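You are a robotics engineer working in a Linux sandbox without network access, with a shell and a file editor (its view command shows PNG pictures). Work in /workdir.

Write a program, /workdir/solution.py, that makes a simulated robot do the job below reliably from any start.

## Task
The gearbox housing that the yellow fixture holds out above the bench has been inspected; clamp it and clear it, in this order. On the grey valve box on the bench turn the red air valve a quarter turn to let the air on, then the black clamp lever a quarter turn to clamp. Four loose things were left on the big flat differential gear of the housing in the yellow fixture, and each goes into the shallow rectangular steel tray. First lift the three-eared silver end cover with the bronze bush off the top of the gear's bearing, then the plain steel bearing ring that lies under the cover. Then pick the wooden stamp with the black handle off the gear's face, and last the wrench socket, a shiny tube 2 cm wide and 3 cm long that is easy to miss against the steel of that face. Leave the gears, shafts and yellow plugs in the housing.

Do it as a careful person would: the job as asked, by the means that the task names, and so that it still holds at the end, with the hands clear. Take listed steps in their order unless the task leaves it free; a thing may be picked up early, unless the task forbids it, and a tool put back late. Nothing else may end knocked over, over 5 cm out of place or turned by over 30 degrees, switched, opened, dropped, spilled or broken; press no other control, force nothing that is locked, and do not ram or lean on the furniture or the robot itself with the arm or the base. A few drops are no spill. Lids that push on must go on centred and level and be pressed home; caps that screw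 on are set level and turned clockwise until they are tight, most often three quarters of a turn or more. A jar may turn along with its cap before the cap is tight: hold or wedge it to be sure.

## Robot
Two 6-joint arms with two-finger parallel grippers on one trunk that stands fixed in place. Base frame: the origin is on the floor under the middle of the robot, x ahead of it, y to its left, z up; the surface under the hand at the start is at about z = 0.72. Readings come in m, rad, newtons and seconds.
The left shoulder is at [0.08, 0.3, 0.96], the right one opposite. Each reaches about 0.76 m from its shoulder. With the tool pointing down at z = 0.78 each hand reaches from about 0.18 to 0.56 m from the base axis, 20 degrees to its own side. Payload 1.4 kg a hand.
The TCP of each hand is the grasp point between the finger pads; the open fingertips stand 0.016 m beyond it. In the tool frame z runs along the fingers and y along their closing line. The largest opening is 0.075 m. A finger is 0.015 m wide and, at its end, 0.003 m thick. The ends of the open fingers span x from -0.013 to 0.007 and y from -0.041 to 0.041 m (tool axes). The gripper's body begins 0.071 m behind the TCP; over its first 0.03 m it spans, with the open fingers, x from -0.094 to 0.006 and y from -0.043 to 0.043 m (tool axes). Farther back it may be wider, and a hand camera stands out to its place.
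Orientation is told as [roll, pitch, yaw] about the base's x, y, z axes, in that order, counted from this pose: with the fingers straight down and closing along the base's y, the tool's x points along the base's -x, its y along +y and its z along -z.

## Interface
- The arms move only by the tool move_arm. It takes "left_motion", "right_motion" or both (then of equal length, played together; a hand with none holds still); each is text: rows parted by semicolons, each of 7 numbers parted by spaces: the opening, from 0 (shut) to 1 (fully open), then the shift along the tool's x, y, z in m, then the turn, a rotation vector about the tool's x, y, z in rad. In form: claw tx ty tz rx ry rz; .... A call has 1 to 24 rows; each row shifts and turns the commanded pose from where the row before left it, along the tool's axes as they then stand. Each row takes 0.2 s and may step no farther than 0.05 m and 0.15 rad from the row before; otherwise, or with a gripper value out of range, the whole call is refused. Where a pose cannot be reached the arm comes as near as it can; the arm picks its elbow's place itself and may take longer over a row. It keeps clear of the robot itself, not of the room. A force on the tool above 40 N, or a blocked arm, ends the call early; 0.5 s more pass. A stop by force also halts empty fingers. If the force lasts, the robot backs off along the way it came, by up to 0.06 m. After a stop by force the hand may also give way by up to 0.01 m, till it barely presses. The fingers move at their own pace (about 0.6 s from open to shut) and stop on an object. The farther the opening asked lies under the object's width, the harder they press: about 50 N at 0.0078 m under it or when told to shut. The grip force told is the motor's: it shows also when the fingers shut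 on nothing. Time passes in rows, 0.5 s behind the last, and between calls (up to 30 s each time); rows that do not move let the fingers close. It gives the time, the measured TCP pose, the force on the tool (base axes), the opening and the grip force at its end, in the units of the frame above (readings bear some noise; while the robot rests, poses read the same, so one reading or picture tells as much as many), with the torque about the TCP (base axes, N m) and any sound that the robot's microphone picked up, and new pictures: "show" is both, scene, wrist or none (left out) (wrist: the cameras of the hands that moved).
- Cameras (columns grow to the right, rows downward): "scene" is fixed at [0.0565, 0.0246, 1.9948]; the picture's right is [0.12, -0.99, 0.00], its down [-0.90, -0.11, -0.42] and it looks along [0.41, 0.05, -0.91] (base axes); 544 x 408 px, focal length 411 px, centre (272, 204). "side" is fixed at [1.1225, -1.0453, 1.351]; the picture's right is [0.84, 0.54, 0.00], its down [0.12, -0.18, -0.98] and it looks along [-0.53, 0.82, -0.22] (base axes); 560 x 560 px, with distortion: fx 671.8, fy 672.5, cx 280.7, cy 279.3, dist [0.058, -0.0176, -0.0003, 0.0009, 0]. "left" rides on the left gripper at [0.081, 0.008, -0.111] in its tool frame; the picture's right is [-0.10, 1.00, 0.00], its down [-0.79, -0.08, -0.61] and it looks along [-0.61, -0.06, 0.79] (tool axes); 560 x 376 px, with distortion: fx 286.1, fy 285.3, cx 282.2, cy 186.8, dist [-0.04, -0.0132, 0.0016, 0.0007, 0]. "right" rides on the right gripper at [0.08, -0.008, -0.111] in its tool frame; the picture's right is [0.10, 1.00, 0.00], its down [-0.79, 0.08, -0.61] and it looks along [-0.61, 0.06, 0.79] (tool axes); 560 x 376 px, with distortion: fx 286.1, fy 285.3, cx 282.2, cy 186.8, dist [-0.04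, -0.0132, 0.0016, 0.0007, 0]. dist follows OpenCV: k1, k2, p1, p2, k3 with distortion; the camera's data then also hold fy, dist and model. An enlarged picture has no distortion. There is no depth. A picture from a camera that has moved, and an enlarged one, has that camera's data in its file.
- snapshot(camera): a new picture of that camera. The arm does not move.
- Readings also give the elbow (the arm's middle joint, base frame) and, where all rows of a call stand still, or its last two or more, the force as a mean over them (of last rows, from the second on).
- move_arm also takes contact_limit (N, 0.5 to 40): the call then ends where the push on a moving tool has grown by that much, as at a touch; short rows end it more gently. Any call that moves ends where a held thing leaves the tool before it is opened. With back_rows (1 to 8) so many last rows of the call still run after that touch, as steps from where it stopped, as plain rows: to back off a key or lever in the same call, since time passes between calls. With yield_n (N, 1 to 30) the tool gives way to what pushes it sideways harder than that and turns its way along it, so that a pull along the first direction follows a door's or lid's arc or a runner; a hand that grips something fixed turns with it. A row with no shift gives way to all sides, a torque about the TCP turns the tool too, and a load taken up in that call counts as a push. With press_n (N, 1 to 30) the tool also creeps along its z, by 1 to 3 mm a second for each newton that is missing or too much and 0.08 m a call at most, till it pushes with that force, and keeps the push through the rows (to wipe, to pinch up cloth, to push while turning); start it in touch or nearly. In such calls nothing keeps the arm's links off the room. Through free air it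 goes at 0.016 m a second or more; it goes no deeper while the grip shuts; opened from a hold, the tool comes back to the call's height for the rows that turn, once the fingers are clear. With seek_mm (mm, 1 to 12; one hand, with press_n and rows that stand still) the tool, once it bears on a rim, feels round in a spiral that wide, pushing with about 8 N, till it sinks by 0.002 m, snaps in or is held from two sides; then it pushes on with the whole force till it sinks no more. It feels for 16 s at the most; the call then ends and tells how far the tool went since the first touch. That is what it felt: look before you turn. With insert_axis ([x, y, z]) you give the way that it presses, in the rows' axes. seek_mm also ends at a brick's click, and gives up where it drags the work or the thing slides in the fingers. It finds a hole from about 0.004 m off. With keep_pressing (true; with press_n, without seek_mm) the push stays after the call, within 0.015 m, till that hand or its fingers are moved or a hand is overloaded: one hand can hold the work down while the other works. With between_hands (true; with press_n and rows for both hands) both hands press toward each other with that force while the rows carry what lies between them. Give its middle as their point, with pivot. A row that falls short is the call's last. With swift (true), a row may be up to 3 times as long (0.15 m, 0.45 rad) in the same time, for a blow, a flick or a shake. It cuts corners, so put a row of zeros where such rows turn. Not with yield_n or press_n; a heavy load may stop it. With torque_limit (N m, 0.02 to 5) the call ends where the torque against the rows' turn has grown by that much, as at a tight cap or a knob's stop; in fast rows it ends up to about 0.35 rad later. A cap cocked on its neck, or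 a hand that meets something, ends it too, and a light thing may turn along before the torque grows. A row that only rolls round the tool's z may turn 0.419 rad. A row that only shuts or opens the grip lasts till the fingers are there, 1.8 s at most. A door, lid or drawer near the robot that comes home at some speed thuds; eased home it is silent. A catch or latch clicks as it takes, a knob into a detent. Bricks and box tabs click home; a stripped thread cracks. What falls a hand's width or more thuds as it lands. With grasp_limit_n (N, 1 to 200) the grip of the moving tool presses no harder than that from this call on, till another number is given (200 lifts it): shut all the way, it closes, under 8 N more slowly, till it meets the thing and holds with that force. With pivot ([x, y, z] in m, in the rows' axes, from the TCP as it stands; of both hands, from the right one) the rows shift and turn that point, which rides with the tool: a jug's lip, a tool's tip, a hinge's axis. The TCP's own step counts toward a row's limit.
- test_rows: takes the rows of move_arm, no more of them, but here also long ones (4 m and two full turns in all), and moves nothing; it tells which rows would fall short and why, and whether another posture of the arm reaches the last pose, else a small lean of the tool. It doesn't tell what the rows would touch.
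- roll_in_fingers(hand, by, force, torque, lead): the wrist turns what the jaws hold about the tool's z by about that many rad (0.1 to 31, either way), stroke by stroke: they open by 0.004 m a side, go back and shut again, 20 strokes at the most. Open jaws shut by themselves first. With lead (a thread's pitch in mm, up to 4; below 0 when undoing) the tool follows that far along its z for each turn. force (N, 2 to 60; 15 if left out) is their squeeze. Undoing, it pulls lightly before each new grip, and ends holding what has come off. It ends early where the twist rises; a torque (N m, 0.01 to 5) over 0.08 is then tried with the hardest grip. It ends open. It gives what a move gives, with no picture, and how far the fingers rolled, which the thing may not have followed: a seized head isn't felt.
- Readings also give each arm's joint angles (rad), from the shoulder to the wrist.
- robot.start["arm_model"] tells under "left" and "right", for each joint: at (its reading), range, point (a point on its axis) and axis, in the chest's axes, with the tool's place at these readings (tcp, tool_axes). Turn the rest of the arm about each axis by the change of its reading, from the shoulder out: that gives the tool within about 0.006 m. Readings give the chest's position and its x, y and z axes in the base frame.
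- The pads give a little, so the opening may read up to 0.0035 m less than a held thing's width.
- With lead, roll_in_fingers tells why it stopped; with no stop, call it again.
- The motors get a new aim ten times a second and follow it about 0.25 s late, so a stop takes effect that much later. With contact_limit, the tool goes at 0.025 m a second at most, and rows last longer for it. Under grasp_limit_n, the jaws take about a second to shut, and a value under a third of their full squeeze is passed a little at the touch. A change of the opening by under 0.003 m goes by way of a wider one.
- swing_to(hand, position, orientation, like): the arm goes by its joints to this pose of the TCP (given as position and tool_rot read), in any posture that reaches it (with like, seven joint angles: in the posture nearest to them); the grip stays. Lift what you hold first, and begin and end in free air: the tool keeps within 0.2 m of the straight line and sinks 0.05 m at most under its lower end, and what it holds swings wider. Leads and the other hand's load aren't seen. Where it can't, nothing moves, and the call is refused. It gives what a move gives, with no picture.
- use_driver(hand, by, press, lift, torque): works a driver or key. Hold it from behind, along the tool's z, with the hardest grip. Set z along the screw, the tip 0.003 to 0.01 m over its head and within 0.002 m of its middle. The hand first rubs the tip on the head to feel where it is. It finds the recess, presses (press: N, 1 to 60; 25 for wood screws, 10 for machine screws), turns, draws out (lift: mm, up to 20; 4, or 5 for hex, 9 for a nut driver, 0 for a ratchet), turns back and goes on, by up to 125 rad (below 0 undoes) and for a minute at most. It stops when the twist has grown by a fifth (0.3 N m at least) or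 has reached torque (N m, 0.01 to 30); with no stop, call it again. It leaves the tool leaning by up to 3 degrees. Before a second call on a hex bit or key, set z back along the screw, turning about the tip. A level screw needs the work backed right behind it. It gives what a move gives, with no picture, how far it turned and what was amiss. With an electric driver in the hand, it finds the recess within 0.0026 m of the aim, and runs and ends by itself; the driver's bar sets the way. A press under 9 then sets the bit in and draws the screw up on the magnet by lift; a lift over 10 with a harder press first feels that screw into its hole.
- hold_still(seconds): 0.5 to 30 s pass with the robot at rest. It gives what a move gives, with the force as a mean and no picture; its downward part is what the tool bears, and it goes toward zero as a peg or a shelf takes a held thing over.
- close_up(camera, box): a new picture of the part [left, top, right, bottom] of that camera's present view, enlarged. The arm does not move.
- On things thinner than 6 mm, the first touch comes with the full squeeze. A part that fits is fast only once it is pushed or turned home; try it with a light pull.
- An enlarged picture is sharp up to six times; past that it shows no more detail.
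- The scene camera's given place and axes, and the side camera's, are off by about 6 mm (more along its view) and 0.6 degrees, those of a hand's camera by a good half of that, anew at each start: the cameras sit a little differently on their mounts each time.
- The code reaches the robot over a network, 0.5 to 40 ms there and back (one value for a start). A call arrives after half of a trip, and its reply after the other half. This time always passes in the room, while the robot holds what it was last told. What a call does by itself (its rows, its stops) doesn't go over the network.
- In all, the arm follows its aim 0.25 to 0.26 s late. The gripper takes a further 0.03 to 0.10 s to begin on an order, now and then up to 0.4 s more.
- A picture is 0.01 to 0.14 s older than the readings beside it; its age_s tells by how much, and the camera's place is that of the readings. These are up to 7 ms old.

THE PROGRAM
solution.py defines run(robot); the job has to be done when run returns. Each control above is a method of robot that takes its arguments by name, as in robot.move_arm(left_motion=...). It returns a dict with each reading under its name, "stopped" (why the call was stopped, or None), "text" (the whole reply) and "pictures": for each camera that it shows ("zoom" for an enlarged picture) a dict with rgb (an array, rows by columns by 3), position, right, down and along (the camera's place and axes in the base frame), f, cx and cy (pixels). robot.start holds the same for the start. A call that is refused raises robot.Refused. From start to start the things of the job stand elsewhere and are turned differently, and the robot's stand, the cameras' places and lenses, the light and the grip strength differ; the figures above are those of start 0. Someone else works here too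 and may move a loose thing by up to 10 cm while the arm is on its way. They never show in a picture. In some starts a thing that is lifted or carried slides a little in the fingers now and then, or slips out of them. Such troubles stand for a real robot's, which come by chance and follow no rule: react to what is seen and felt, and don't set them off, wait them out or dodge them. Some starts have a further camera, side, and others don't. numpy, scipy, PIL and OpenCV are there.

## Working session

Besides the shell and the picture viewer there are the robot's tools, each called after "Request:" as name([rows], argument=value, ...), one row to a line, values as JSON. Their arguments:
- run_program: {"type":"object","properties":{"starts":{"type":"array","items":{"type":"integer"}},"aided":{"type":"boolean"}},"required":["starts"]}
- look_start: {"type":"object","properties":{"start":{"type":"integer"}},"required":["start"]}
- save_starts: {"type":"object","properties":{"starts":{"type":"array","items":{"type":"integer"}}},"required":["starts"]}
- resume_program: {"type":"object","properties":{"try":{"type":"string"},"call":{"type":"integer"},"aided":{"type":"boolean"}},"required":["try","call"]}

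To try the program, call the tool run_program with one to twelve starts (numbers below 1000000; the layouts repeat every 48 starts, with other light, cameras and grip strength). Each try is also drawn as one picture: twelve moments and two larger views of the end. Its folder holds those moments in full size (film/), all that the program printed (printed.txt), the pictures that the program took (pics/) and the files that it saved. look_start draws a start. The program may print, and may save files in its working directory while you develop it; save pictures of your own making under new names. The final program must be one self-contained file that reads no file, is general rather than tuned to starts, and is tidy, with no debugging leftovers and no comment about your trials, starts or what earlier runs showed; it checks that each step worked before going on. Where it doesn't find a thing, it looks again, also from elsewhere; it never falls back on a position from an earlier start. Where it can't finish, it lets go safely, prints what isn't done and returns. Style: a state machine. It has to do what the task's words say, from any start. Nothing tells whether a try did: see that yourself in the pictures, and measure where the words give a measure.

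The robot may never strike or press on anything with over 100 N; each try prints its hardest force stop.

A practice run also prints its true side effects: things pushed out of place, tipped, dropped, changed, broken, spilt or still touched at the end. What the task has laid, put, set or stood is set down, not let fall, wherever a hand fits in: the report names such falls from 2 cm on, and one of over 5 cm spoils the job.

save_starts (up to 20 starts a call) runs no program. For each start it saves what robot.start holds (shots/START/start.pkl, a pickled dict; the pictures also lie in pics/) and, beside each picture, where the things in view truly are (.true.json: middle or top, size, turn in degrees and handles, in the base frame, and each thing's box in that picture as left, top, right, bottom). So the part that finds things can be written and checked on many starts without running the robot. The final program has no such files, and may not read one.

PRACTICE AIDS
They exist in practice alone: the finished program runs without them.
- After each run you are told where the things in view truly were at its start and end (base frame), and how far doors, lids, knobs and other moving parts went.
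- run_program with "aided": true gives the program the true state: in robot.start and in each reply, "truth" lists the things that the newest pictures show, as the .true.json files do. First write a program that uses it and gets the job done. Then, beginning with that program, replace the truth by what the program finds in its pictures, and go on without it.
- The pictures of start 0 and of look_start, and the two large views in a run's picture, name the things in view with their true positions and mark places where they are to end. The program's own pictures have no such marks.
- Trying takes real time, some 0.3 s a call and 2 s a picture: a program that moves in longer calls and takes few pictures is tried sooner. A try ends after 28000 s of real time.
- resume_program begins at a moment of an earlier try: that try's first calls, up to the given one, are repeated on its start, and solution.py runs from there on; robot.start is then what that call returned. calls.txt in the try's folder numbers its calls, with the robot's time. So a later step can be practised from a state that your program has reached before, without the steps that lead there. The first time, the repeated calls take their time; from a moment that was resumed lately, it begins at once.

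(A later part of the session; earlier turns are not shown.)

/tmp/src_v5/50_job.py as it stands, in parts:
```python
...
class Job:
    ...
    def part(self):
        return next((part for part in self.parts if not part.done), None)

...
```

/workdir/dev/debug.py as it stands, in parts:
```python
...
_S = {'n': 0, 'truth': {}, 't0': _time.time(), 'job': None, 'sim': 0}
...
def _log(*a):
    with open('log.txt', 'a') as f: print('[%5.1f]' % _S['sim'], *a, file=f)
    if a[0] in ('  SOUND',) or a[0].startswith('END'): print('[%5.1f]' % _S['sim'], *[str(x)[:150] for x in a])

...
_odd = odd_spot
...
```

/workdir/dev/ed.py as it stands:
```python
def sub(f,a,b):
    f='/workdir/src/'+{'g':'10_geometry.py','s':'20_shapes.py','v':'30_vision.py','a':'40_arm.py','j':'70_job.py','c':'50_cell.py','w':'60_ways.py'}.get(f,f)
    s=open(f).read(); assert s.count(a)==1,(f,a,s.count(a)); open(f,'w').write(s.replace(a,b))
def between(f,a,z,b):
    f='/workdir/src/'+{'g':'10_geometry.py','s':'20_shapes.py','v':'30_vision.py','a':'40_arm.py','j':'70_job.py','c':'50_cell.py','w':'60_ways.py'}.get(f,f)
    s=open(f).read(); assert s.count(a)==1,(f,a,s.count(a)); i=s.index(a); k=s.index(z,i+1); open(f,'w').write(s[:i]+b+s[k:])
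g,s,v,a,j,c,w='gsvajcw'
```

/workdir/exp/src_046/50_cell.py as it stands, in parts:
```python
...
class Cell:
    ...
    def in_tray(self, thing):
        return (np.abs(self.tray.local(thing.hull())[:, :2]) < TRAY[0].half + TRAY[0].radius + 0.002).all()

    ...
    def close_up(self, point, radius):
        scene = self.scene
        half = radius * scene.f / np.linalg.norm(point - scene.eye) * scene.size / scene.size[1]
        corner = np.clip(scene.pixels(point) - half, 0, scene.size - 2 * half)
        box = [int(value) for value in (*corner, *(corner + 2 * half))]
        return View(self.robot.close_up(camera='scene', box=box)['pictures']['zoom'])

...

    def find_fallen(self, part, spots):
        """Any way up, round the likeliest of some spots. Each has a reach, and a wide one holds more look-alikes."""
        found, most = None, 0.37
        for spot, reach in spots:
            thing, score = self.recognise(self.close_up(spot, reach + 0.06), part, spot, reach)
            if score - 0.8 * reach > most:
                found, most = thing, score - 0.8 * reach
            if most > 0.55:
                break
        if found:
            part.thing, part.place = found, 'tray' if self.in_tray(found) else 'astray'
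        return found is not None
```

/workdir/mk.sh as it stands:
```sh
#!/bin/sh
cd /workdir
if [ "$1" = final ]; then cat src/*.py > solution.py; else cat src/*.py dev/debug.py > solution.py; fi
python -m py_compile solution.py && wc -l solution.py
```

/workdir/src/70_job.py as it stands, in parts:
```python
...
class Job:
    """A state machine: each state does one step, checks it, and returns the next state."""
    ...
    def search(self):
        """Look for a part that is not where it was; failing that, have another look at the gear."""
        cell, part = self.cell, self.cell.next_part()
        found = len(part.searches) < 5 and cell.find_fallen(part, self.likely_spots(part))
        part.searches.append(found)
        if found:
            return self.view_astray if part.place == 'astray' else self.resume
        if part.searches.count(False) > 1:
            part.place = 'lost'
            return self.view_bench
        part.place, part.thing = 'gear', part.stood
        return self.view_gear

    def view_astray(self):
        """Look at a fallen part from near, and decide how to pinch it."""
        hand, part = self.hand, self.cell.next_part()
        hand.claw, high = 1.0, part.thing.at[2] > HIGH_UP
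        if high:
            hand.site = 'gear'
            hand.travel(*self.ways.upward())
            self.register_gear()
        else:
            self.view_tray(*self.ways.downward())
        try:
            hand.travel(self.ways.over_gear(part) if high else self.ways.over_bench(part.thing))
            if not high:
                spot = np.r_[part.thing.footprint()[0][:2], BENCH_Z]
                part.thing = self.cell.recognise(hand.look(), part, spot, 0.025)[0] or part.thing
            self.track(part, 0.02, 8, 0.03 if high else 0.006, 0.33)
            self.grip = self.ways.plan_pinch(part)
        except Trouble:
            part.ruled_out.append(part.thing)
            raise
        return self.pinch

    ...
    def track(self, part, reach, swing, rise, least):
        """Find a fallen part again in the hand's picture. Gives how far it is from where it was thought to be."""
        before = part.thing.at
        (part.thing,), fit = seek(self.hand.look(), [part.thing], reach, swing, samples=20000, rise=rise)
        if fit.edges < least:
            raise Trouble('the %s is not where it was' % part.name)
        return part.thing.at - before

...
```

```bash
cd /workdir; awk '/DROP/{f=1} f' runs/049_start28/log.txt | grep -v "  move\|seek steel\|register\|  aim" | cut -c1-150 | head -110
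```

```text
[166.3] DROP bearing ring [ 562.   236.7 1234.7]
[168.0]   jaws 1.0 0.0749 F [ 3.8 -1.   3.9]
[168.0] STATE recover bearing ring real 333
[169.5]   jaws 0.0 0.0001 F [ 2.1 -0.6  1.5]
[172.5] STATE search bearing ring real 336
[174.3]     TRUTH bearing outer ring [ 541.  244. 1197.] -85.0 tilt 35 [1.172, 1.223]
[174.3]   changes 30 0
[177.5]   changes 32 0
[180.4]   changes 34 0
[180.4]   recognise bearing outer ring 35 spot [ 584.8  243.6 1161. ] foot [ 549.9  244.9 1160.3] tilt 23 e 0.34
[180.4] STATE view_gear bearing ring real 356
[187.6]   seek bearing outer ring [36] at [ 588.6  239.  1201. ] yaw 0 moved [ 3.6 -4.9  0. ] e 0.16 t 0.00
[187.6]   seek bearing outer ring [37] at [ 588.6  239.  1201. ] yaw 0 moved [ 3.6 -4.9  0. ] e 0.16 t 0.00
[187.6]   seek inspection stamp [38] at [ 514.5  203.7 1161. ] yaw -59 moved [-0.  0.  0.] e 0.61 t 0.62
[187.6]   odd_spot [ 516.8  280.6 1161. ] 2.75
[187.6]   seek bearing outer ring [40] at [ 591.8  244.5 1201. ] yaw 0 moved [6.7 0.6 0. ] e 0.35 t 0.00
[187.6]   seek bearing outer ring [41] at [ 591.8  244.5 1201. ] yaw 0 moved [6.7 0.6 0. ] e 0.35 t 0.00
[187.6] STATE search bearing ring real 369
[187.6]   changes 43 0
[194.5]   changes 45 0
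[197.2]   changes 47 0
[197.2]   recognise bearing outer ring 48 spot [ 584.8  243.6 1161. ] foot [ 554.9  239.3 1163.7] tilt 17 e 0.52
[197.2] STATE view_astray bearing ring real 396
[208.4]   seek bearing outer ring [50] at [ 556.7  235.7 1192.2] yaw 169 moved [-0.  -5.  18.3] e 0.33 t 0.00
[208.4]   plan_pinch [ 548.3  233.9 1200. ] [ 6.6 20.   6.2] local [-0. -0.  8.] opening 75 merit 0.0
[208.4] STATE pinch bearing ring real 417
[218.7]   seek bearing outer ring [51] at [ 557.9  242.  1194.9] yaw 169 moved [1.2 6.3 2.7] e 0.38 t 0.00
[221.8]     TRUTH inspection stamp [ 516.  216. 1197.] -58.0 tilt 24 [1.16, 1.233]
[221.8]   seek bearing outer ring [52] at [ 570.3  245.9 1195.9] yaw 169 moved [12.4  3.8  1.1] e 0.31 t 0.00
[232.4]   jaws 0.0 0.0001 F [-1.5 -0.2  1.4]
[232.4] TROUBLE the fingers did not get the bearing ring
[232.4] STATE recover bearing ring real 442
[235.7]   heard heard: thud, thud, thud, thud
[235.7] STATE search bearing ring real 445
[237.5]     TRUTH bearing outer ring [ 507.  263. 1177.] -81.0 tilt 18 [1.156, 1.197]
[237.5]     TRUTH inspection stamp [ 500.  229. 1192.] -44.0 tilt 50 [1.158, 1.225]
[237.5]     TRUTH socket [-543.  676.   14.] 32.0 tilt 180 [0.0, 0.028]
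[237.5]   changes 54 0
[240.7]   changes 56 0
[243.7]   changes 58 0
[243.7]   recognise bearing outer ring 59 spot [ 584.8  243.6 1161. ] foot [ 512.8  259.4 1161.7] tilt 21 e 0.69
[243.7] STATE view_astray bearing ring real 465
[253.2]   seek bearing outer ring [61] at [ 548.   250.2 1163.3] yaw 157 moved [ 32.4  -9.5 -10.6] e 0.52 t 0.00
[253.2] TROUBLE there is no room to take up the bearing ring
[253.2] TROUBLE there is no room to take up the bearing ring
[253.2] STATE recover bearing ring real 477
[253.2] STATE search bearing ring real 477
[253.2]   changes 63 0
[261.3]   changes 65 0
[263.9]   changes 67 0
[263.9]   recognise bearing outer ring 68 spot [ 584.8  243.6 1161. ] foot [ 512.5  259.6 1162.9] tilt 19 e 0.65
[263.9] STATE view_astray bearing ring real 494
[272.2]   seek bearing outer ring [70] at [ 547.1  249.5 1164.5] yaw -86 moved [ 32.1 -10.9  -9.4] e 0.48 t 0.00
[272.2] TROUBLE there is no room to take up the bearing ring
[272.2] TROUBLE there is no room to take up the bearing ring
[272.2] STATE recover bearing ring real 506
[272.2] STATE search bearing ring real 506
[272.2]   changes 72 0
[282.4]   changes 74 0
[285.2]   changes 76 0
[285.2]   recognise bearing outer ring 77 spot [ 584.8  243.6 1161. ] foot [ 512.2  260.  1163.5] tilt 18 e 0.57
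[285.2] STATE view_astray bearing ring real 526
[295.0]   seek bearing outer ring [79] at [ 510.2  249.  1182.6] yaw -73 moved [ -4.2 -12.    8.8] e 0.27 t 0.00
[295.0] TROUBLE the bearing ring is not where it was
[295.0] STATE recover bearing ring real 535
[295.0] STATE search bearing ring real 535
[295.0] STATE view_bench stamp real 535
[300.5] STATE meet_tray stamp real 541
[307.9] STATE view_gear stamp real 547
[314.4]   seek inspection stamp [81] at [ 527.   200.8 1161. ] yaw -47 moved [12.5 -2.9  0. ] e 0.26 t 0.22
[314.4]   seek inspection stamp [82] at [ 526.1  200.2 1161. ] yaw -50 moved [-58.7 -43.4   0. ] e 0.19 t 0.22
[314.4]   seek inspection stamp [83] at [ 527.2  200.5 1161. ] yaw -45 moved [1.1 0.3 0. ] e 0.29 t 0.25
[314.4]   seek inspection stamp [84] at [ 526.1  200.2 1161. ] yaw -50 moved [-58.7 -43.4   0. ] e 0.19 t 0.22
[314.4]   odd_spot [ 522.8  287.6 1161. ] 2.03
[314.4]   seek inspection stamp [86] at [ 504.   208.6 1161. ] yaw -40 moved [-10.6   4.9   0. ] e 0.24 t 0.32
[314.4]   seek inspection stamp [87] at [ 497.6  212.  1161. ] yaw -37 moved [-87.2 -31.5   0. ] e 0.25 t 0.30
[314.4]   seek inspection stamp [88] at [ 498.4  210.9 1161. ] yaw -40 moved [ 0.8 -1.2  0. ] e 0.25 t 0.27
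[314.4]   seek inspection stamp [89] at [ 497.6  212.  1161. ] yaw -37 moved [-87.2 -31.5   0. ] e 0.25 t 0.30
[314.4] STATE search stamp real 563
[314.4]   changes 91 0
[324.8]   changes 93 0
[327.6]   changes 95 0
[327.6]   recognise inspection stamp 96 spot [ 584.8  243.6 1161. ] foot [ 503.8  219.9 1160. ] tilt 50 e 0.50
[327.6] STATE view_astray stamp real 587
[341.2]   seek inspection stamp [98] at [ 497.4  197.9 1169.1] yaw 134 moved [ 7.5 -6.8 -2.8] e 0.56 t 0.00
[341.2]   plan_pinch [ 521.5  226.8 1204.1] [43.9  5.  -6.6] local [ 0. -0. 57.] opening 50 merit 4.6
[341.2] STATE pinch stamp real 604
[352.3]   seek inspection stamp [99] at [ 487.4  204.8 1171.6] yaw 134 moved [-10.    6.9   2.5] e 0.44 t 0.00
[355.5]   seek inspection stamp [100] at [ 487.8  205.6 1172.3] yaw 134 moved [0.4 0.8 0.7] e 0.44 t 0.00
[362.9]   jaws 0.0 0.0226 F [-2.3  0.4 -0.1]
[362.9] STATE lift stamp real 619
[366.7]   STOP rm can: row 7 (row 7: joint 4 at its end (1 is at the shoulder); short by 0.01 m and 0.0 rad)
[370.4] STATE carry stamp real 627
[370.4]     TRUTH inspection stamp [ 338.  274. 1258.] -93.0 tilt 54 [1.227, 1.29]
[370.4] STATE lay_down stamp real 632
[370.4]   plan_place [357.3 -85.7 775.3] [-57.1  28.   -6.6] gap 31.3 local [-12.  48.   4.]
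[383.7]     TRUTH inspection stamp [338. -71. 873.] -166.0 tilt 91 [0.858, 0.888]
[395.1]   jaws 0.6666666666666667 0.0505 F [-1.7  2.2  1.3]
[398.4] STATE check_laid stamp real 664
[401.3]     TRUTH inspection stamp [344. -69. 737.] -137.0 tilt 91 [0.723, 0.75]
[401.3]   seek inspection stamp [104] at [335.5 -57.7 735.9] yaw 37 moved [ 4.8 -4.5  0. ] e 0.34 t 0.00
[401.3] STATE view_gear socket real 669
[408.0]   odd_spot [ 506.8  230.6 1161. ] 2.36
[411.3] STATE choose_grip socket real 682
[411.3]   plan_grip socket slide 0 [ 505.   230.5 1183.6] heading 3 dip 20 merit 26.4 room 6.7 gap 13.3 q [0.24, -0.06, 1.53, 0.48, 1.85, 0.11]
[411.3] STATE approach socket real 706
[433.9]   seek socket [108] at [ 507.2  235.9 1161. ] yaw 0 moved [0.4 5.3 0. ] e 0.11 t 0.00
[438.2]   seek socket [110] at [ 506.9  235.  1161. ] yaw 0 moved [0.1 4.4 0. ] e 0.12 t 0.00
[438.2]   plan_grip socket slide 0 [ 505.   230.5 1183.6] heading 1 dip 20 merit 26.4 room 5.9 gap 13.3 q [0.21, -0.06, 1.51, 0.51, 1.79, 0.1]
[438.2] STATE close_in socket real 729
```

```bash
cd /workdir; cp -r src exp/src_048; cd dev; export PYTHONPATH=.:$PYTHONPATH; python - <<'EOF'
from ed import *
sub('c', '''    def find_fallen(self, part, spots):
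        """Any way up, round the likeliest of some spots. Each has a reach, and a wide one holds more look-alikes."""
        found, most = None, 0.37
''', '''    def find_fallen(self, part, spots):
        """Any way up, round the likeliest of some spots. Each has a reach, and a wide one holds more look-alikes.

        A doubtful likeness counts only after a search that has failed."""
        found, most = None, 0.37 if False in part.searches else 0.45
''')
sub('c', '''            part.thing, part.place = found, 'tray' if self.in_tray(found) else 'astray'
''', '''            part.thing, part.place = found, 'astray'
''')
sub('j', '''            return self.view_astray if part.place == 'astray' else self.resume
''', '''            return self.view_astray
''')
sub('j', '''        """Look at a fallen part from near, and decide how to pinch it."""''', '''        """Look at a fallen part from near, and decide how to pinch it unless it has landed in the tray."""''')
sub('j', '''            self.track(part, 0.02, 8, 0.03 if high else 0.006, 0.33)
''', '''            self.track(part, 0.02, 8, 0.03 if high else 0.006, 0.33)
            if not high and self.cell.in_tray(part.thing):
                part.place = 'tray'
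                return self.resume
''')
EOF
sed -n 120,200p debug.py; grep -h "recognise" ../runs/04[0-9]_start*/log.txt | awk '{print $NF, $0}' | sed 's/\[ *[0-9.]*\] *recognise//' | grep -i socket | sort -rn | cut -c1-140 | head -40
```

```text
        return g

def _grip(self, out):
    p = out.pose; cl = lambda th: 1000 * self.hand.clearance(p.at, p.axes, out.opening, th)
    _log('  plan_grip', out.part.name, 'slide', out.slide, p.at * 1000, 'heading %.0f dip %.0f merit %.1f' % (bearing(p.axes[:, 2]), dip_of(p.axes), out.merit * 1000), 'room %.1f gap %.1f' % (cl([self.cell.fixed(GEAR)] + self.cell.things_on('gear', out.part)), cl([self.cell.fixed(BULGES)])), 'q', np.round(self.hand.solve(p)[0], 2).tolist())

def _wrap(cls, name):
    f = getattr(cls, name)
    def g(self, *a, **k):
        if name == 'close_in': _grip(self.ways, self.grip)
        if cls is Job: _log('STATE', name, getattr(self.cell.next_part(), 'name', ''), 'real %.0f' % (_time.time() - _S['t0']))
        try: out = f(self, *a, **k)
        except Trouble as e:
            _log('TROUBLE', e); raise
        if name == 'plan_place':
            p = out[0]; obs = [Thing(TRAY_WALLS, a[1].at, a[1].yaw), self.cell.box, TRUNK] + self.cell.things_on('tray')
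            _log('  ' + name, p.at * 1000, np.array(angles_of(p.axes)), 'gap %.1f' % (1000 * self.hand.clearance(p.at, p.axes, a[0].opening, obs)), 'local', a[1].local(out[1].footprint()[0]) * 1000)
        if name == 'plan_pinch':
            _log('  ' + name, out.pose.at * 1000, np.array(angles_of(out.pose.axes)), 'local', a[0].thing.local(out.pose.point(PAD)) * 1000, 'opening %.0f merit %.1f' % (out.opening * 1000, out.merit * 1000))
        if name == 'plan_grip': _grip(self, out)
        return out
    g.__name__ = name
    setattr(cls, name, g)
_STATES = 'survey look_again view_levers turn_lever leave_levers view_bench meet_tray view_gear choose_grip approach close_in slide_aside lift carry lay_down check_laid withdraw recover search view_astray pinch give_up'.split()
for _n in _STATES: _wrap(Job, _n)
for _n in ('plan_grip', 'plan_pinch', 'plan_place'): _wrap(Ways, _n)

_run = run
def run(robot):
    try: _run(_Robot(robot))
    except Trouble: pass
    except Exception: print(_tb.format_exc()[-500:]); _log(_tb.format_exc())
    _log('END real %.0f' % (_time.time() - _S['t0']))
0.88  socket 122 spot [187.5 240.  720. ] foot [191.1 238.2 720.6] tilt 16 e 0.88
0.87  socket 120 spot [233.2 217.9 720. ] foot [191.1 238.4 720.6] tilt 16 e 0.87
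0.85  socket 124 spot [187.5 239.6 720. ] foot [191.1 238.3 720.6] tilt 16 e 0.85
0.73  socket 99 spot [410.4 341.5 720. ] foot [409.8 340.  720. ] tilt 0 e 0.73
0.67  socket 93 spot [397.4 334.  720. ] foot [403.3 342.1 719.5] tilt 3 e 0.67
0.67  socket 72 spot [ 340.9 -174.3  720. ] foot [ 344.3 -175.4  720. ] tilt 82 e 0.67
0.66  socket 101 spot [409.8 340.  720. ] foot [408.7 343.1 719.7] tilt 2 e 0.66
0.63  socket 91 spot [396.4 334.9 720. ] foot [397.4 334.  719.7] tilt 2 e 0.63
0.62  socket 149 spot [ 154.3 -110.5  720. ] foot [ 176.2 -116.3  720. ] tilt 85 e 0.62
0.61  socket 76 spot [403.6 137.1 720. ] foot [413.2 131.2 720. ] tilt 89 e 0.61
0.61  socket 116 spot [364.1  68.2 720. ] foot [410.2 136.7 720. ] tilt 84 e 0.61
0.60  socket 80 spot [291.1  36.4 720. ] foot [288.5  37.  720. ] tilt 86 e 0.60
0.60  socket 125 spot [442.9 279.5 720. ] foot [450.8 290.4 721.1] tilt 13 e 0.60
0.59  socket 164 spot [419.3 329.  720. ] foot [396.3 308.4 720.1] tilt 82 e 0.59
0.57  socket 121 spot [ 205.1 -112.3  720. ] foot [ 176.1 -116.4  720. ] tilt 85 e 0.57
0.56  socket 133 spot [301.6 154.8 720. ] foot [298.7 155.4 719.6] tilt 2 e 0.56
0.55  socket 170 spot [301.6 154.8 720. ] foot [298.7 155.4 719.6] tilt 2 e 0.55
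0.55  socket 155 spot [301.6 154.8 720. ] foot [298.6 155.5 719.6] tilt 3 e 0.55
0.55  socket 116 spot [ 352.3 -126.   720. ] foot [ 349.7 -130.1  719.8] tilt 1 e 0.55
0.55  socket 113 spot [ 352.3 -126.   720. ] foot [ 349.7 -130.1  719.9] tilt 1 e 0.55
0.55  socket 110 spot [ 352.3 -126.   720. ] foot [ 349.8 -130.   719.9] tilt 1 e 0.55
0.55  socket 101 spot [ 243.8 -289.3  720. ] foot [ 273.1 -258.2  719.7] tilt 2 e 0.55
0.54  socket 94 spot [ 293.4 -313.2  720. ] foot [ 303.2 -310.9  720. ] tilt 85 e 0.54
0.54  socket 76 spot [ 488.  -117.3  720. ] foot [ 487.4 -119.1  719. ] tilt 6 e 0.54
0.54  socket 112 spot [301.6 154.8 720. ] foot [298.6 155.5 719.7] tilt 2 e 0.54
0.53  socket 80 spot [ 488.9 -107.1  720. ] foot [ 487.7 -118.8  719.2] tilt 5 e 0.53
0.53  socket 145 spot [310.9 156.8 720. ] foot [298.8 155.3 719.8] tilt 1 e 0.53
0.53  socket 124 spot [310.9 156.8 720. ] foot [299.  155.2 719.8] tilt 1 e 0.53
0.53  socket 109 spot [420.9 287.3 720. ] foot [435.8 299.4 719.5] tilt 3 e 0.53
0.52  socket 130 spot [448.8 307.4 720. ] foot [457.8 293.9 720. ] tilt 159 e 0.52
0.52  socket 117 spot [ 335.6 -138.4  720. ] foot [ 349.9 -128.4  719.5] tilt 3 e 0.52
0.52  socket 103 spot [541.9 -28.4 720. ] foot [538.1 -27.1 720. ] tilt 86 e 0.52
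0.51  socket 99 spot [ 293.4 -313.3  720. ] foot [ 303.2 -310.7  720. ] tilt 84 e 0.51
0.51  socket 98 spot [541.9 -28.4 720. ] foot [538. -27. 720.] tilt 85 e 0.51
0.51  socket 73 spot [ 488.  -117.3  720. ] foot [ 487.4 -119.   719.1] tilt 5 e 0.51
0.51  socket 140 spot [433.4 293.  720. ] foot [453.4 300.9 720.5] tilt 17 e 0.51
0.51  socket 135 spot [450.8 294.8 720. ] foot [450.7 298.5 720.1] tilt 157 e 0.51
0.51  socket 113 spot [538.1 -27.1 720. ] foot [540.  -25.2 720. ] tilt 85 e 0.51
0.50  socket 81 spot [359.1 191.5 720. ] foot [360.2 192.5 720.1] tilt 82 e 0.50
0.50  socket 123 spot [ 526.8 -395.5  720. ] foot [ 504.4 -383.9  719.9] tilt 88 e 0.50
```

```bash
cd /workdir/dev; export PYTHONPATH=.:$PYTHONPATH; python - <<'EOF'
from ed import *
sub('c', '''        A doubtful likeness counts only after a search that has failed."""
        found, most = None, 0.37 if False in part.searches else 0.45
''', '''        A doubtful likeness does not count while the part may still be standing on the gear."""
        found, most = None, 0.45 if part.thing is part.stood and not part.searches else 0.37
''')
sub('../dev/debug.py', '''_run = run
''', '''_carry = Job.carry
def _cr(self):
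    out = _carry(self)
    if self.grip.part is self.cell.socket and not _S.get('bare'):
        _S['bare'] = 1; _log('  BARE', '%.2f' % _odd(self.cell.close_up(self.cell.gear.at, 0.13), self.cell.gear, [])[1])
    return out
_cr.__name__ = 'carry'; Job.carry = _cr

_run = run
''')
EOF
cd ..; ./mk.sh
```

```text
1773 solution.py
```

Request:
run_program(starts=[3000,3001,3002,3003,3004,3005,3006,3007], aided=true)

```text
start 3000: the program ran to its end; ended at 438 s after 240 calls; force stops 0; side effects: none; picture: runs/050_start3000/film.png
truly, at the start (base frame, m): red air valve middle [0.58, -0.146, 0.794], turned to 0.0 degrees (shut 0.0, open 90.0); black clamp lever middle [0.596, -0.255, 0.794], turned to 90.0 degrees (shut 0.0, open 90.0); bearing end cover middle [0.63, 0.246, 1.227], turned -90.0 degrees; steel drip tray middle [0.347, 0.03, 0.732], turned 64.0 degrees; bearing outer ring middle [0.627, 0.249, 1.209], turned -90.0 degrees; inspection stamp middle [0.558, 0.208, 1.195], turned -59.0 degrees; socket middle [0.565, 0.29, 1.175], turned -90.0 degrees; taper roller bearing middle [0.56, 0.31, 0.735], turned -90.0 degrees; taper roller bearing middle [0.56, 0.23, 0.735], turned -60.0 degrees; taper roller bearing middle [0.56, 0.15, 0.735], turned -30.0 degrees; blue parts tray middle [0.61, 0.19, 0.729], turned -90.0 degrees; plugs drawer middle [0.386, -0.07, 0.597], slid to 0.0 (shut 0.0, open 0.36); taper roller bearing middle [0.56, 0.07, 0.735], turned 0.0 degrees; differential gear middle [0.627, 0.249, 1.111], turned -39.0 degrees; gauge plunger middle [0.64, -0.63, 0.801], slid to -0.0 (shut 0.0, open 0.037)
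truly, at the end (base frame, m): red air valve middle [0.596, -0.13, 0.794], turned to 90.0 degrees (shut 0.0, open 90.0); black clamp lever middle [0.58, -0.271, 0.794], turned to -0.0 degrees (shut 0.0, open 90.0); bearing end cover middle [0.386, -0.02, 0.734], turned -133.0 degrees; steel drip tray middle [0.347, 0.03, 0.732], turned 64.0 degrees; bearing outer ring middle [0.326, 0.057, 0.732], turned -99.0 degrees; inspection stamp middle [0.283, 0.004, 0.764], turned -144.0 degrees; socket middle [0.402, 0.06, 0.738], turned -137.0 degrees; differential gear middle [0.627, 0.249, 1.111], turned -39.0 degrees; taper roller bearing middle [0.56, 0.23, 0.735], turned -60.0 degrees; taper roller bearing middle [0.56, 0.31, 0.735], turned -90.0 degrees; taper roller bearing middle [0.56, 0.15, 0.735], turned -30.0 degrees; short-pinion output shaft middle [0.682, 0.135, 1.082], turned -22.0 degrees; bronze bush middle [0.386, -0.02, 0.745], slid to 0.0 (shut 0.0, open 0.011); blue parts tray middle [0.61, 0.19, 0.729], turned -90.0 degrees; taper roller bearing middle [0.56, 0.07, 0.735], turned 0.0 degrees; bolts drawer middle [0.386, -0.57, 0.597], slid to 0.0 (shut 0.0, open 0.36)
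truly, parts that move: red air valve turns from 0 (shut) to 90 (open) degrees: 0 at the start, 0 to 90 on the way, 90 at the end; black clamp lever turns from 0 (shut) to 90 (open) degrees: 90 at the start, -0 to 90 on the way, -0 at the end; plugs drawer slides from 0 (shut) to 360 (open) mm: 0 at the start, 0 to 0 on the way, 0 at the end; gauge plunger slides from 0 (shut) to 37 (open) mm: -0 at the start, -0 to -0 on the way, -0 at the end; gauge lifting lever turns from 0 (shut) to 60 (open) degrees: -0 at the start, -0 to -0 on the way, -0 at the end; bronze bush slides from 0 (shut) to 11 (open) mm: 0 at the start, 0 to 0 on the way, 0 at the end; bolts drawer slides from 0 (shut) to 360 (open) mm: 0 at the start, 0 to 0 on the way, 0 at the end; yellow clamp jaw slides from -3 (shut) to 40 (open) mm: 0.7 at the start, 0.7 to 0.7 on the way, 0.7 at the end
All done.
[438.0] END real 657

start 3001: the program ran to its end; ended at 467 s after 273 calls; force stops 0; side effects: none; picture: runs/050_start3001/film.png
truly, at the start (base frame, m): red air valve middle [0.63, -0.146, 0.794], turned to 0.0 degrees (shut 0.0, open 90.0); black clamp lever middle [0.646, -0.255, 0.794], turned to 90.0 degrees (shut 0.0, open 90.0); bearing end cover middle [0.68, 0.246, 1.227], turned -90.0 degrees; steel drip tray middle [0.421, -0.005, 0.732], turned -30.0 degrees; bearing outer ring middle [0.677, 0.249, 1.209], turned -90.0 degrees; inspection stamp middle [0.608, 0.208, 1.195], turned -59.0 degrees; socket middle [0.615, 0.29, 1.175], turned -90.0 degrees; taper roller bearing middle [0.61, 0.31, 0.735], turned -90.0 degrees; taper roller bearing middle [0.61, 0.23, 0.735], turned -60.0 degrees; taper roller bearing middle [0.61, 0.15, 0.735],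 turned -30.0 degrees; blue parts tray middle [0.66, 0.19, 0.729], turned -90.0 degrees; taper roller bearing middle [0.61, 0.07, 0.735], turned 0.0 degrees; plugs drawer middle [0.436, -0.07, 0.597], slid to 0.0 (shut 0.0, open 0.36); differential gear middle [0.677, 0.249, 1.111], turned -39.0 degrees; short-pinion output shaft middle [0.732, 0.135, 1.082], turned -22.0 degrees; gauge power key middle [0.678, -0.63, 0.855], slid to -0.0 (shut 0.0, open 0.002)
truly, at the end (base frame, m): red air valve middle [0.646, -0.13, 0.794], turned to 90.0 degrees (shut 0.0, open 90.0); black clamp lever middle [0.63, -0.271, 0.794], turned to -0.0 degrees (shut 0.0, open 90.0); bearing end cover middle [0.423, -0.059, 0.734], turned -129.0 degrees; steel drip tray middle [0.421, -0.005, 0.732], turned -30.0 degrees; bearing outer ring middle [0.417, 0.037, 0.732], turned -80.0 degrees; inspection stamp middle [0.488, 0.024, 0.758], turned -107.0 degrees; socket middle [0.337, -0.022, 0.738], turned -132.0 degrees; differential gear middle [0.677, 0.249, 1.111], turned -39.0 degrees; taper roller bearing middle [0.61, 0.23, 0.735], turned -60.0 degrees; taper roller bearing middle [0.61, 0.31, 0.735], turned -90.0 degrees; taper roller bearing middle [0.61, 0.15, 0.735], turned -30.0 degrees; short-pinion output shaft middle [0.732, 0.135, 1.082], turned -22.0 degrees; blue parts tray middle [0.66, 0.19, 0.729], turned -90.0 degrees; taper roller bearing middle [0.61, 0.07, 0.735], turned 0.0 degrees; gearbox housing middle [0.756, 0.218, 1.061], turned -39.0 degrees; bronze bush middle [0.423, -0.059, 0.745], slid to 0.0 (shut 0.0, open 0.011)
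truly, parts that move: red air valve turns from 0 (shut) to 90 (open) degrees: 0 at the start, 0 to 90 on the way, 90 at the end; black clamp lever turns from 0 (shut) to 90 (open) degrees: 90 at the start, -0 to 90 on the way, -0 at the end; plugs drawer slides from 0 (shut) to 360 (open) mm: 0 at the start, 0 to 0 on the way, 0 at the end; gauge power key slides from 0 (shut) to 2 (open) mm: -0 at the start, -0 to -0 on the way, -0 at the end; gauge plunger slides from 0 (shut) to 37 (open) mm: -0 at the start, -0 to -0 on the way, -0 at the end; bronze bush slides from 0 (shut) to 11 (open) mm: 0 at the start, 0 to 0 on the way, 0 at the end; bolts drawer slides from 0 (shut) to 360 (open) mm: 0 at the start, 0 to 0 on the way, 0 at the end; yellow clamp jaw slides from -3 (shut) to 40 (open) mm: 0.7 at the start, 0.7 to 0.7 on the way, 0.7 at the end
Setback: the socket is not where it was.
All done.
[467.2] END real 659

start 3002: the program ran to its end; ended at 434 s after 233 calls; force stops 0; side effects: none; picture: runs/050_start3002/film.png
truly, at the start (base frame, m): red air valve middle [0.58, -0.146, 0.794], turned to 0.0 degrees (shut 0.0, open 90.0); black clamp lever middle [0.596, -0.255, 0.794], turned to 90.0 degrees (shut 0.0, open 90.0); bearing end cover middle [0.63, 0.246, 1.227], turned -90.0 degrees; steel drip tray middle [0.352, -0.095, 0.732], turned -121.0 degrees; bearing outer ring middle [0.627, 0.249, 1.209], turned -90.0 degrees; inspection stamp middle [0.558, 0.208, 1.195], turned -59.0 degrees; socket middle [0.565, 0.29, 1.175], turned -90.0 degrees; taper roller bearing middle [0.56, 0.31, 0.735], turned -90.0 degrees; taper roller bearing middle [0.56, 0.23, 0.735], turned -60.0 degrees; taper roller bearing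 middle [0.56, 0.15, 0.735], turned -30.0 degrees; blue parts tray middle [0.61, 0.19, 0.729], turned -90.0 degrees; plugs drawer middle [0.386, -0.07, 0.597], slid to 0.0 (shut 0.0, open 0.36); taper roller bearing middle [0.56, 0.07, 0.735], turned 0.0 degrees; differential gear middle [0.627, 0.249, 1.111], turned -39.0 degrees; gauge plunger middle [0.64, -0.63, 0.801], slid to -0.0 (shut 0.0, open 0.037)
truly, at the end (base frame, m): red air valve middle [0.596, -0.13, 0.794], turned to 90.0 degrees (shut 0.0, open 90.0); black clamp lever middle [0.58, -0.271, 0.794], turned to -0.0 degrees (shut 0.0, open 90.0); bearing end cover middle [0.379, -0.137, 0.734], turned -136.0 degrees; steel drip tray middle [0.352, -0.095, 0.732], turned -121.0 degrees; bearing outer ring middle [0.331, -0.057, 0.732], turned -119.0 degrees; inspection stamp middle [0.274, -0.095, 0.758], turned -134.0 degrees; socket middle [0.433, -0.065, 0.738], turned 171.0 degrees; differential gear middle [0.627, 0.249, 1.111], turned -39.0 degrees; taper roller bearing middle [0.56, 0.31, 0.735], turned -90.0 degrees; taper roller bearing middle [0.56, 0.23, 0.735], turned -60.0 degrees; taper roller bearing middle [0.56, 0.15, 0.735], turned -30.0 degrees; short-pinion output shaft middle [0.682, 0.135, 1.082], turned -22.0 degrees; blue parts tray middle [0.61, 0.19, 0.729], turned -90.0 degrees; taper roller bearing middle [0.56, 0.07, 0.735], turned 0.0 degrees; bolts drawer middle [0.386, -0.57, 0.597], slid to 0.0 (shut 0.0, open 0.36); gearbox housing middle [0.706, 0.218, 1.061], turned -39.0 degrees
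truly, parts that move: red air valve turns from 0 (shut) to 90 (open) degrees: 0 at the start, 0 to 90 on the way, 90 at the end; black clamp lever turns from 0 (shut) to 90 (open) degrees: 90 at the start, -0 to 90 on the way, -0 at the end; plugs drawer slides from 0 (shut) to 360 (open) mm: 0 at the start, 0 to 0 on the way, 0 at the end; gauge plunger slides from 0 (shut) to 37 (open) mm: -0 at the start, -0 to -0 on the way, -0 at the end; bronze bush slides from 0 (shut) to 11 (open) mm: 0 at the start, 0 to 0 on the way, 0 at the end; bolts drawer slides from 0 (shut) to 360 (open) mm: 0 at the start, 0 to 0 on the way, 0 at the end; yellow clamp jaw slides from -3 (shut) to 40 (open) mm: 0.7 at the start, 0.7 to 0.7 on the way, 0.7 at the end; gauge lifting lever turns from 0 (shut) to 60 (open) degrees: -0 at the start, -0 to -0 on the way, -0 at the end
All done.
[434.2] END real 661

start 3003: the program ran to its end; ended at 443 s after 234 calls; force stops 0; side effects: none; picture: runs/050_start3003/film.png
truly, at the start (base frame, m): red air valve middle [0.58, -0.146, 0.794], turned to 0.0 degrees (shut 0.0, open 90.0); black clamp lever middle [0.596, -0.255, 0.794], turned to 90.0 degrees (shut 0.0, open 90.0); bearing end cover middle [0.63, 0.246, 1.227], turned -90.0 degrees; steel drip tray middle [0.344, -0.192, 0.732], turned 55.0 degrees; bearing outer ring middle [0.627, 0.249, 1.209], turned -90.0 degrees; inspection stamp middle [0.558, 0.208, 1.195], turned -59.0 degrees; socket middle [0.565, 0.29, 1.175], turned -90.0 degrees; taper roller bearing middle [0.56, 0.31, 0.735], turned -90.0 degrees; taper roller bearing middle [0.56, 0.23, 0.735], turned -60.0 degrees; taper roller bearing middle [0.56, 0.15, 0.735], turned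 -30.0 degrees; blue parts tray middle [0.61, 0.19, 0.729], turned -90.0 degrees; plugs drawer middle [0.386, -0.07, 0.597], slid to 0.0 (shut 0.0, open 0.36); taper roller bearing middle [0.56, 0.07, 0.735], turned 0.0 degrees; differential gear middle [0.627, 0.249, 1.111], turned -39.0 degrees; gauge plunger middle [0.64, -0.63, 0.801], slid to -0.0 (shut 0.0, open 0.037)
truly, at the end (base frame, m): red air valve middle [0.596, -0.13, 0.794], turned to 90.0 degrees (shut 0.0, open 90.0); black clamp lever middle [0.58, -0.271, 0.794], turned to -0.0 degrees (shut 0.0, open 90.0); bearing end cover middle [0.371, -0.232, 0.734], turned -145.0 degrees; steel drip tray middle [0.344, -0.192, 0.732], turned 55.0 degrees; bearing outer ring middle [0.329, -0.154, 0.732], turned -128.0 degrees; inspection stamp middle [0.274, -0.186, 0.758], turned -140.0 degrees; socket middle [0.408, -0.172, 0.738], turned 167.0 degrees; differential gear middle [0.627, 0.249, 1.111], turned -39.0 degrees; taper roller bearing middle [0.56, 0.31, 0.735], turned -90.0 degrees; blue parts tray middle [0.61, 0.19, 0.729], turned -90.0 degrees; short-pinion output shaft middle [0.682, 0.135, 1.082], turned -22.0 degrees; taper roller bearing middle [0.56, 0.07, 0.735], turned 0.0 degrees; bronze bush middle [0.371, -0.232, 0.745], slid to 0.0 (shut 0.0, open 0.011); bolts drawer middle [0.386, -0.57, 0.597], slid to 0.0 (shut 0.0, open 0.36); gearbox housing middle [0.706, 0.218, 1.061], turned -39.0 degrees; wide-gear output shaft middle [0.758, 0.261, 1.079], turned -5.0 degrees
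truly, parts that move: red air valve turns from 0 (shut) to 90 (open) degrees: 0 at the start, 0 to 90 on the way, 90 at the end; black clamp lever turns from 0 (shut) to 90 (open) degrees: 90 at the start, -0 to 90 on the way, -0 at the end; plugs drawer slides from 0 (shut) to 360 (open) mm: 0 at the start, 0 to 0 on the way, 0 at the end; gauge plunger slides from 0 (shut) to 37 (open) mm: -0 at the start, -0 to -0 on the way, -0 at the end; bronze bush slides from 0 (shut) to 11 (open) mm: 0 at the start, 0 to 0 on the way, 0 at the end; yellow clamp jaw slides from -3 (shut) to 40 (open) mm: 0.7 at the start, 0.7 to 0.7 on the way, 0.7 at the end; bolts drawer slides from 0 (shut) to 360 (open) mm: 0 at the start, 0 to 0 on the way, 0 at the end; gauge lifting lever turns from 0 (shut) to 60 (open) degrees: -0 at the start, -0 to -0 on the way, -0 at the end
All done.
[443.4] END real 659

start 3004: the program ran to its end; ended at 457 s after 238 calls; force stops 0; side effects: none; picture: runs/050_start3004/film.png
truly, at the start (base frame, m): red air valve middle [0.53, -0.146, 0.794], turned to 0.0 degrees (shut 0.0, open 90.0); black clamp lever middle [0.546, -0.255, 0.794], turned to 90.0 degrees (shut 0.0, open 90.0); bearing end cover middle [0.58, 0.246, 1.227], turned -90.0 degrees; steel drip tray middle [0.343, -0.111, 0.732], turned -4.0 degrees; bearing outer ring middle [0.577, 0.249, 1.209], turned -90.0 degrees; inspection stamp middle [0.508, 0.208, 1.195], turned -59.0 degrees; socket middle [0.515, 0.29, 1.175], turned -90.0 degrees; taper roller bearing middle [0.51, 0.31, 0.735], turned -90.0 degrees; taper roller bearing middle [0.51, 0.23, 0.735], turned -60.0 degrees; taper roller bearing middle [0.51, 0.15, 0.735], turned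 -30.0 degrees; blue parts tray middle [0.56, 0.19, 0.729], turned -90.0 degrees; taper roller bearing middle [0.51, 0.07, 0.735], turned 0.0 degrees; differential gear middle [0.577, 0.249, 1.111], turned -39.0 degrees; plugs drawer middle [0.336, -0.07, 0.597], slid to 0.0 (shut 0.0, open 0.36); gauge plunger middle [0.59, -0.63, 0.801], slid to -0.0 (shut 0.0, open 0.037); bolts drawer middle [0.336, -0.57, 0.597], slid to 0.0 (shut 0.0, open 0.36)
truly, at the end (base frame, m): red air valve middle [0.546, -0.13, 0.794], turned to 90.0 degrees (shut 0.0, open 90.0); black clamp lever middle [0.53, -0.271, 0.794], turned to -0.0 degrees (shut 0.0, open 90.0); bearing end cover middle [0.357, -0.157, 0.734], turned -141.0 degrees; steel drip tray middle [0.343, -0.111, 0.732], turned -4.0 degrees; bearing outer ring middle [0.316, -0.063, 0.732], turned -165.0 degrees; inspection stamp middle [0.384, -0.054, 0.758], turned -104.0 degrees; socket middle [0.291, -0.17, 0.738], turned -160.0 degrees; differential gear middle [0.577, 0.249, 1.111], turned -39.0 degrees; taper roller bearing middle [0.51, 0.31, 0.735], turned -90.0 degrees; taper roller bearing middle [0.51, 0.23, 0.735], turned -60.0 degrees; taper roller bearing middle [0.51, 0.15, 0.735], turned -30.0 degrees; short-pinion output shaft middle [0.632, 0.135, 1.082], turned -22.0 degrees; blue parts tray middle [0.56, 0.19, 0.729], turned -90.0 degrees; taper roller bearing middle [0.51, 0.07, 0.735], turned 0.0 degrees; gauge lifting lever middle [0.595, -0.674, 0.858], turned to -0.0 degrees (shut 0.0, open 60.0); gauge plunger middle [0.59, -0.63, 0.801], slid to -0.0 (shut 0.0, open 0.037)
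truly, parts that move: red air valve turns from 0 (shut) to 90 (open) degrees: 0 at the start, 0 to 90 on the way, 90 at the end; black clamp lever turns from 0 (shut) to 90 (open) degrees: 90 at the start, -0 to 90 on the way, -0 at the end; plugs drawer slides from 0 (shut) to 360 (open) mm: 0 at the start, 0 to 0 on the way, 0 at the end; gauge plunger slides from 0 (shut) to 37 (open) mm: -0 at the start, -0 to -0 on the way, -0 at the end; bolts drawer slides from 0 (shut) to 360 (open) mm: 0 at the start, 0 to 0 on the way, 0 at the end; bronze bush slides from 0 (shut) to 11 (open) mm: 0 at the start, 0 to 0 on the way, 0 at the end; yellow clamp jaw slides from -3 (shut) to 40 (open) mm: 0.7 at the start, 0.7 to 0.7 on the way, 0.7 at the end; gauge lifting lever turns from 0 (shut) to 60 (open) degrees: -0 at the start, -0 to -0 on the way, -0 at the end
All done.
[456.9] END real 688

start 3005: the program ran to its end; ended at 453 s after 249 calls; force stops 0; side effects: none; picture: runs/050_start3005/film.png
truly, at the start (base frame, m): red air valve middle [0.58, -0.146, 0.794], turned to 0.0 degrees (shut 0.0, open 90.0); black clamp lever middle [0.596, -0.255, 0.794], turned to 90.0 degrees (shut 0.0, open 90.0); bearing end cover middle [0.63, 0.246, 1.227], turned -90.0 degrees; steel drip tray middle [0.388, -0.047, 0.732], turned 8.0 degrees; bearing outer ring middle [0.627, 0.249, 1.209], turned -90.0 degrees; inspection stamp middle [0.558, 0.208, 1.195], turned -59.0 degrees; socket middle [0.565, 0.29, 1.175], turned -90.0 degrees; taper roller bearing middle [0.56, 0.31, 0.735], turned -90.0 degrees; taper roller bearing middle [0.56, 0.23, 0.735], turned -60.0 degrees; taper roller bearing middle [0.56, 0.15, 0.735], turned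 -30.0 degrees; blue parts tray middle [0.61, 0.19, 0.729], turned -90.0 degrees; plugs drawer middle [0.386, -0.07, 0.597], slid to 0.0 (shut 0.0, open 0.36); taper roller bearing middle [0.56, 0.07, 0.735], turned 0.0 degrees; bolts drawer middle [0.386, -0.57, 0.597], slid to 0.0 (shut 0.0, open 0.36); differential gear middle [0.627, 0.249, 1.111], turned -39.0 degrees; gauge plunger middle [0.64, -0.63, 0.801], slid to -0.0 (shut 0.0, open 0.037)
truly, at the end (base frame, m): red air valve middle [0.596, -0.13, 0.794], turned to 90.0 degrees (shut 0.0, open 90.0); black clamp lever middle [0.58, -0.271, 0.794], turned to -0.0 degrees (shut 0.0, open 90.0); bearing end cover middle [0.423, -0.093, 0.734], turned -131.0 degrees; steel drip tray middle [0.388, -0.047, 0.732], turned 8.0 degrees; bearing outer ring middle [0.355, -0.01, 0.732], turned -87.0 degrees; inspection stamp middle [0.417, 0.017, 0.758], turned -96.0 degrees; socket middle [0.363, -0.127, 0.734], turned -121.0 degrees; differential gear middle [0.627, 0.249, 1.111], turned -39.0 degrees; taper roller bearing middle [0.56, 0.31, 0.735], turned -90.0 degrees; taper roller bearing middle [0.56, 0.23, 0.735], turned -60.0 degrees; taper roller bearing middle [0.56, 0.15, 0.735], turned -30.0 degrees; short-pinion output shaft middle [0.682, 0.135, 1.082], turned -22.0 degrees; blue parts tray middle [0.61, 0.19, 0.729], turned -90.0 degrees; taper roller bearing middle [0.56, 0.07, 0.735], turned 0.0 degrees; gearbox housing middle [0.706, 0.218, 1.061], turned -39.0 degrees; wide-gear output shaft middle [0.758, 0.261, 1.079], turned -5.0 degrees
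truly, parts that move: red air valve turns from 0 (shut) to 90 (open) degrees: 0 at the start, 0 to 90 on the way, 90 at the end; black clamp lever turns from 0 (shut) to 90 (open) degrees: 90 at the start, -0 to 90 on the way, -0 at the end; plugs drawer slides from 0 (shut) to 360 (open) mm: 0 at the start, 0 to 0 on the way, 0 at the end; bolts drawer slides from 0 (shut) to 360 (open) mm: 0 at the start, 0 to 0 on the way, 0 at the end; gauge plunger slides from 0 (shut) to 37 (open) mm: -0 at the start, -0 to -0 on the way, -0 at the end; bronze bush slides from 0 (shut) to 11 (open) mm: 0 at the start, 0 to 0 on the way, 0 at the end; yellow clamp jaw slides from -3 (shut) to 40 (open) mm: 0.7 at the start, 0.7 to 0.7 on the way, 0.7 at the end; gauge lifting lever turns from 0 (shut) to 60 (open) degrees: -0 at the start, -0 to -0 on the way, -0 at the end
All done.
[453.4] END real 676

start 3006: the program ran to its end; ended at 449 s after 239 calls; force stops 0; side effects: none; picture: runs/050_start3006/film.png
truly, at the start (base frame, m): red air valve middle [0.58, -0.096, 0.794], turned to 0.0 degrees (shut 0.0, open 90.0); black clamp lever middle [0.596, -0.205, 0.794], turned to 90.0 degrees (shut 0.0, open 90.0); bearing end cover middle [0.63, 0.296, 1.227], turned -90.0 degrees; steel drip tray middle [0.405, -0.151, 0.732], turned 164.0 degrees; bearing outer ring middle [0.627, 0.299, 1.209], turned -90.0 degrees; inspection stamp middle [0.558, 0.258, 1.195], turned -59.0 degrees; socket middle [0.565, 0.34, 1.175], turned -90.0 degrees; taper roller bearing middle [0.56, 0.28, 0.735], turned -60.0 degrees; taper roller bearing middle [0.56, 0.36, 0.735], turned -90.0 degrees; taper roller bearing middle [0.56, 0.2, 0.735], turned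 -30.0 degrees; taper roller bearing middle [0.56, 0.12, 0.735], turned 0.0 degrees; blue parts tray middle [0.61, 0.24, 0.729], turned -90.0 degrees; bolts drawer middle [0.386, -0.52, 0.597], slid to 0.0 (shut 0.0, open 0.36); gauge power key middle [0.628, -0.58, 0.855], slid to -0.0 (shut 0.0, open 0.002); gauge plunger middle [0.64, -0.58, 0.801], slid to -0.0 (shut 0.0, open 0.037); differential gear middle [0.627, 0.299, 1.111], turned -39.0 degrees
truly, at the end (base frame, m): red air valve middle [0.596, -0.08, 0.794], turned to 90.0 degrees (shut 0.0, open 90.0); black clamp lever middle [0.58, -0.221, 0.794], turned to -0.0 degrees (shut 0.0, open 90.0); bearing end cover middle [0.414, -0.197, 0.734], turned -129.0 degrees; steel drip tray middle [0.405, -0.151, 0.732], turned 164.0 degrees; bearing outer ring middle [0.391, -0.113, 0.732], turned -81.0 degrees; inspection stamp middle [0.456, -0.105, 0.758], turned -109.0 degrees; socket middle [0.343, -0.182, 0.734], turned -145.0 degrees; differential gear middle [0.627, 0.299, 1.111], turned -39.0 degrees; taper roller bearing middle [0.56, 0.28, 0.735], turned -60.0 degrees; taper roller bearing middle [0.56, 0.36, 0.735], turned -90.0 degrees; taper roller bearing middle [0.56, 0.2, 0.735], turned -30.0 degrees; short-pinion output shaft middle [0.682, 0.185, 1.082], turned -22.0 degrees; taper roller bearing middle [0.56, 0.12, 0.735], turned 0.0 degrees; blue parts tray middle [0.61, 0.24, 0.729], turned -90.0 degrees; gearbox housing middle [0.706, 0.268, 1.061], turned -39.0 degrees; bolts drawer middle [0.386, -0.52, 0.597], slid to 0.0 (shut 0.0, open 0.36)
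truly, parts that move: red air valve turns from 0 (shut) to 90 (open) degrees: 0 at the start, 0 to 90 on the way, 90 at the end; black clamp lever turns from 0 (shut) to 90 (open) degrees: 90 at the start, -0 to 90 on the way, -0 at the end; bolts drawer slides from 0 (shut) to 360 (open) mm: 0 at the start, 0 to 0 on the way, 0 at the end; gauge power key slides from 0 (shut) to 2 (open) mm: -0 at the start, -0 to -0 on the way, -0 at the end; gauge plunger slides from 0 (shut) to 37 (open) mm: -0 at the start, -0 to -0 on the way, -0 at the end; plugs drawer slides from 0 (shut) to 360 (open) mm: 0 at the start, 0 to 0 on the way, 0 at the end; gauge lifting lever turns from 0 (shut) to 60 (open) degrees: -0 at the start, -0 to -0 on the way, -0 at the end; bronze bush slides from 0 (shut) to 11 (open) mm: 0 at the start, 0 to 0 on the way, 0 at the end
All done.
[449.4] END real 650

start 3007: the program ran to its end; ended at 483 s after 263 calls; force stops 0; side effects: none; picture: runs/050_start3007/film.png
truly, at the start (base frame, m): red air valve middle [0.63, -0.146, 0.794], turned to 0.0 degrees (shut 0.0, open 90.0); black clamp lever middle [0.646, -0.255, 0.794], turned to 90.0 degrees (shut 0.0, open 90.0); bearing end cover middle [0.68, 0.246, 1.227], turned -90.0 degrees; steel drip tray middle [0.396, -0.098, 0.732], turned -133.0 degrees; bearing outer ring middle [0.677, 0.249, 1.209], turned -90.0 degrees; inspection stamp middle [0.608, 0.208, 1.195], turned -59.0 degrees; socket middle [0.615, 0.29, 1.175], turned -90.0 degrees; taper roller bearing middle [0.61, 0.31, 0.735], turned -90.0 degrees; taper roller bearing middle [0.61, 0.23, 0.735], turned -60.0 degrees; taper roller bearing middle [0.61, 0.15, 0.735], turned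 -30.0 degrees; blue parts tray middle [0.66, 0.19, 0.729], turned -90.0 degrees; taper roller bearing middle [0.61, 0.07, 0.735], turned 0.0 degrees; plugs drawer middle [0.436, -0.07, 0.597], slid to 0.0 (shut 0.0, open 0.36); differential gear middle [0.677, 0.249, 1.111], turned -39.0 degrees; short-pinion output shaft middle [0.732, 0.135, 1.082], turned -22.0 degrees
truly, at the end (base frame, m): red air valve middle [0.646, -0.13, 0.794], turned to 90.0 degrees (shut 0.0, open 90.0); black clamp lever middle [0.63, -0.271, 0.794], turned to -0.0 degrees (shut 0.0, open 90.0); bearing end cover middle [0.419, -0.152, 0.734], turned -138.0 degrees; steel drip tray middle [0.396, -0.098, 0.732], turned -133.0 degrees; bearing outer ring middle [0.375, -0.051, 0.732], turned -108.0 degrees; inspection stamp middle [0.311, -0.081, 0.758], turned -91.0 degrees; socket middle [0.483, -0.118, 0.738], turned -143.0 degrees; differential gear middle [0.677, 0.249, 1.111], turned -39.0 degrees; taper roller bearing middle [0.61, 0.31, 0.735], turned -90.0 degrees; taper roller bearing middle [0.61, 0.23, 0.735], turned -60.0 degrees; taper roller bearing middle [0.61, 0.15, 0.735], turned -30.0 degrees; short-pinion output shaft middle [0.732, 0.135, 1.082], turned -22.0 degrees; blue parts tray middle [0.66, 0.19, 0.729], turned -90.0 degrees; taper roller bearing middle [0.61, 0.07, 0.735], turned 0.0 degrees; gearbox housing middle [0.756, 0.218, 1.061], turned -39.0 degrees; wide-gear output shaft middle [0.808, 0.261, 1.079], turned -5.0 degrees
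truly, parts that move: red air valve turns from 0 (shut) to 90 (open) degrees: 0 at the start, 0 to 90 on the way, 90 at the end; black clamp lever turns from 0 (shut) to 90 (open) degrees: 90 at the start, -0 to 90 on the way, -0 at the end; plugs drawer slides from 0 (shut) to 360 (open) mm: 0 at the start, 0 to 0 on the way, 0 at the end; gauge plunger slides from 0 (shut) to 37 (open) mm: -0 at the start, -0 to -0 on the way, -0 at the end; bronze bush slides from 0 (shut) to 11 (open) mm: 0 at the start, 0 to 0 on the way, 0 at the end; bolts drawer slides from 0 (shut) to 360 (open) mm: 0 at the start, 0 to 0 on the way, 0 at the end; yellow clamp jaw slides from -3 (shut) to 40 (open) mm: 0.7 at the start, 0.7 to 0.7 on the way, 0.7 at the end
All done.
[483.4] END real 717
```

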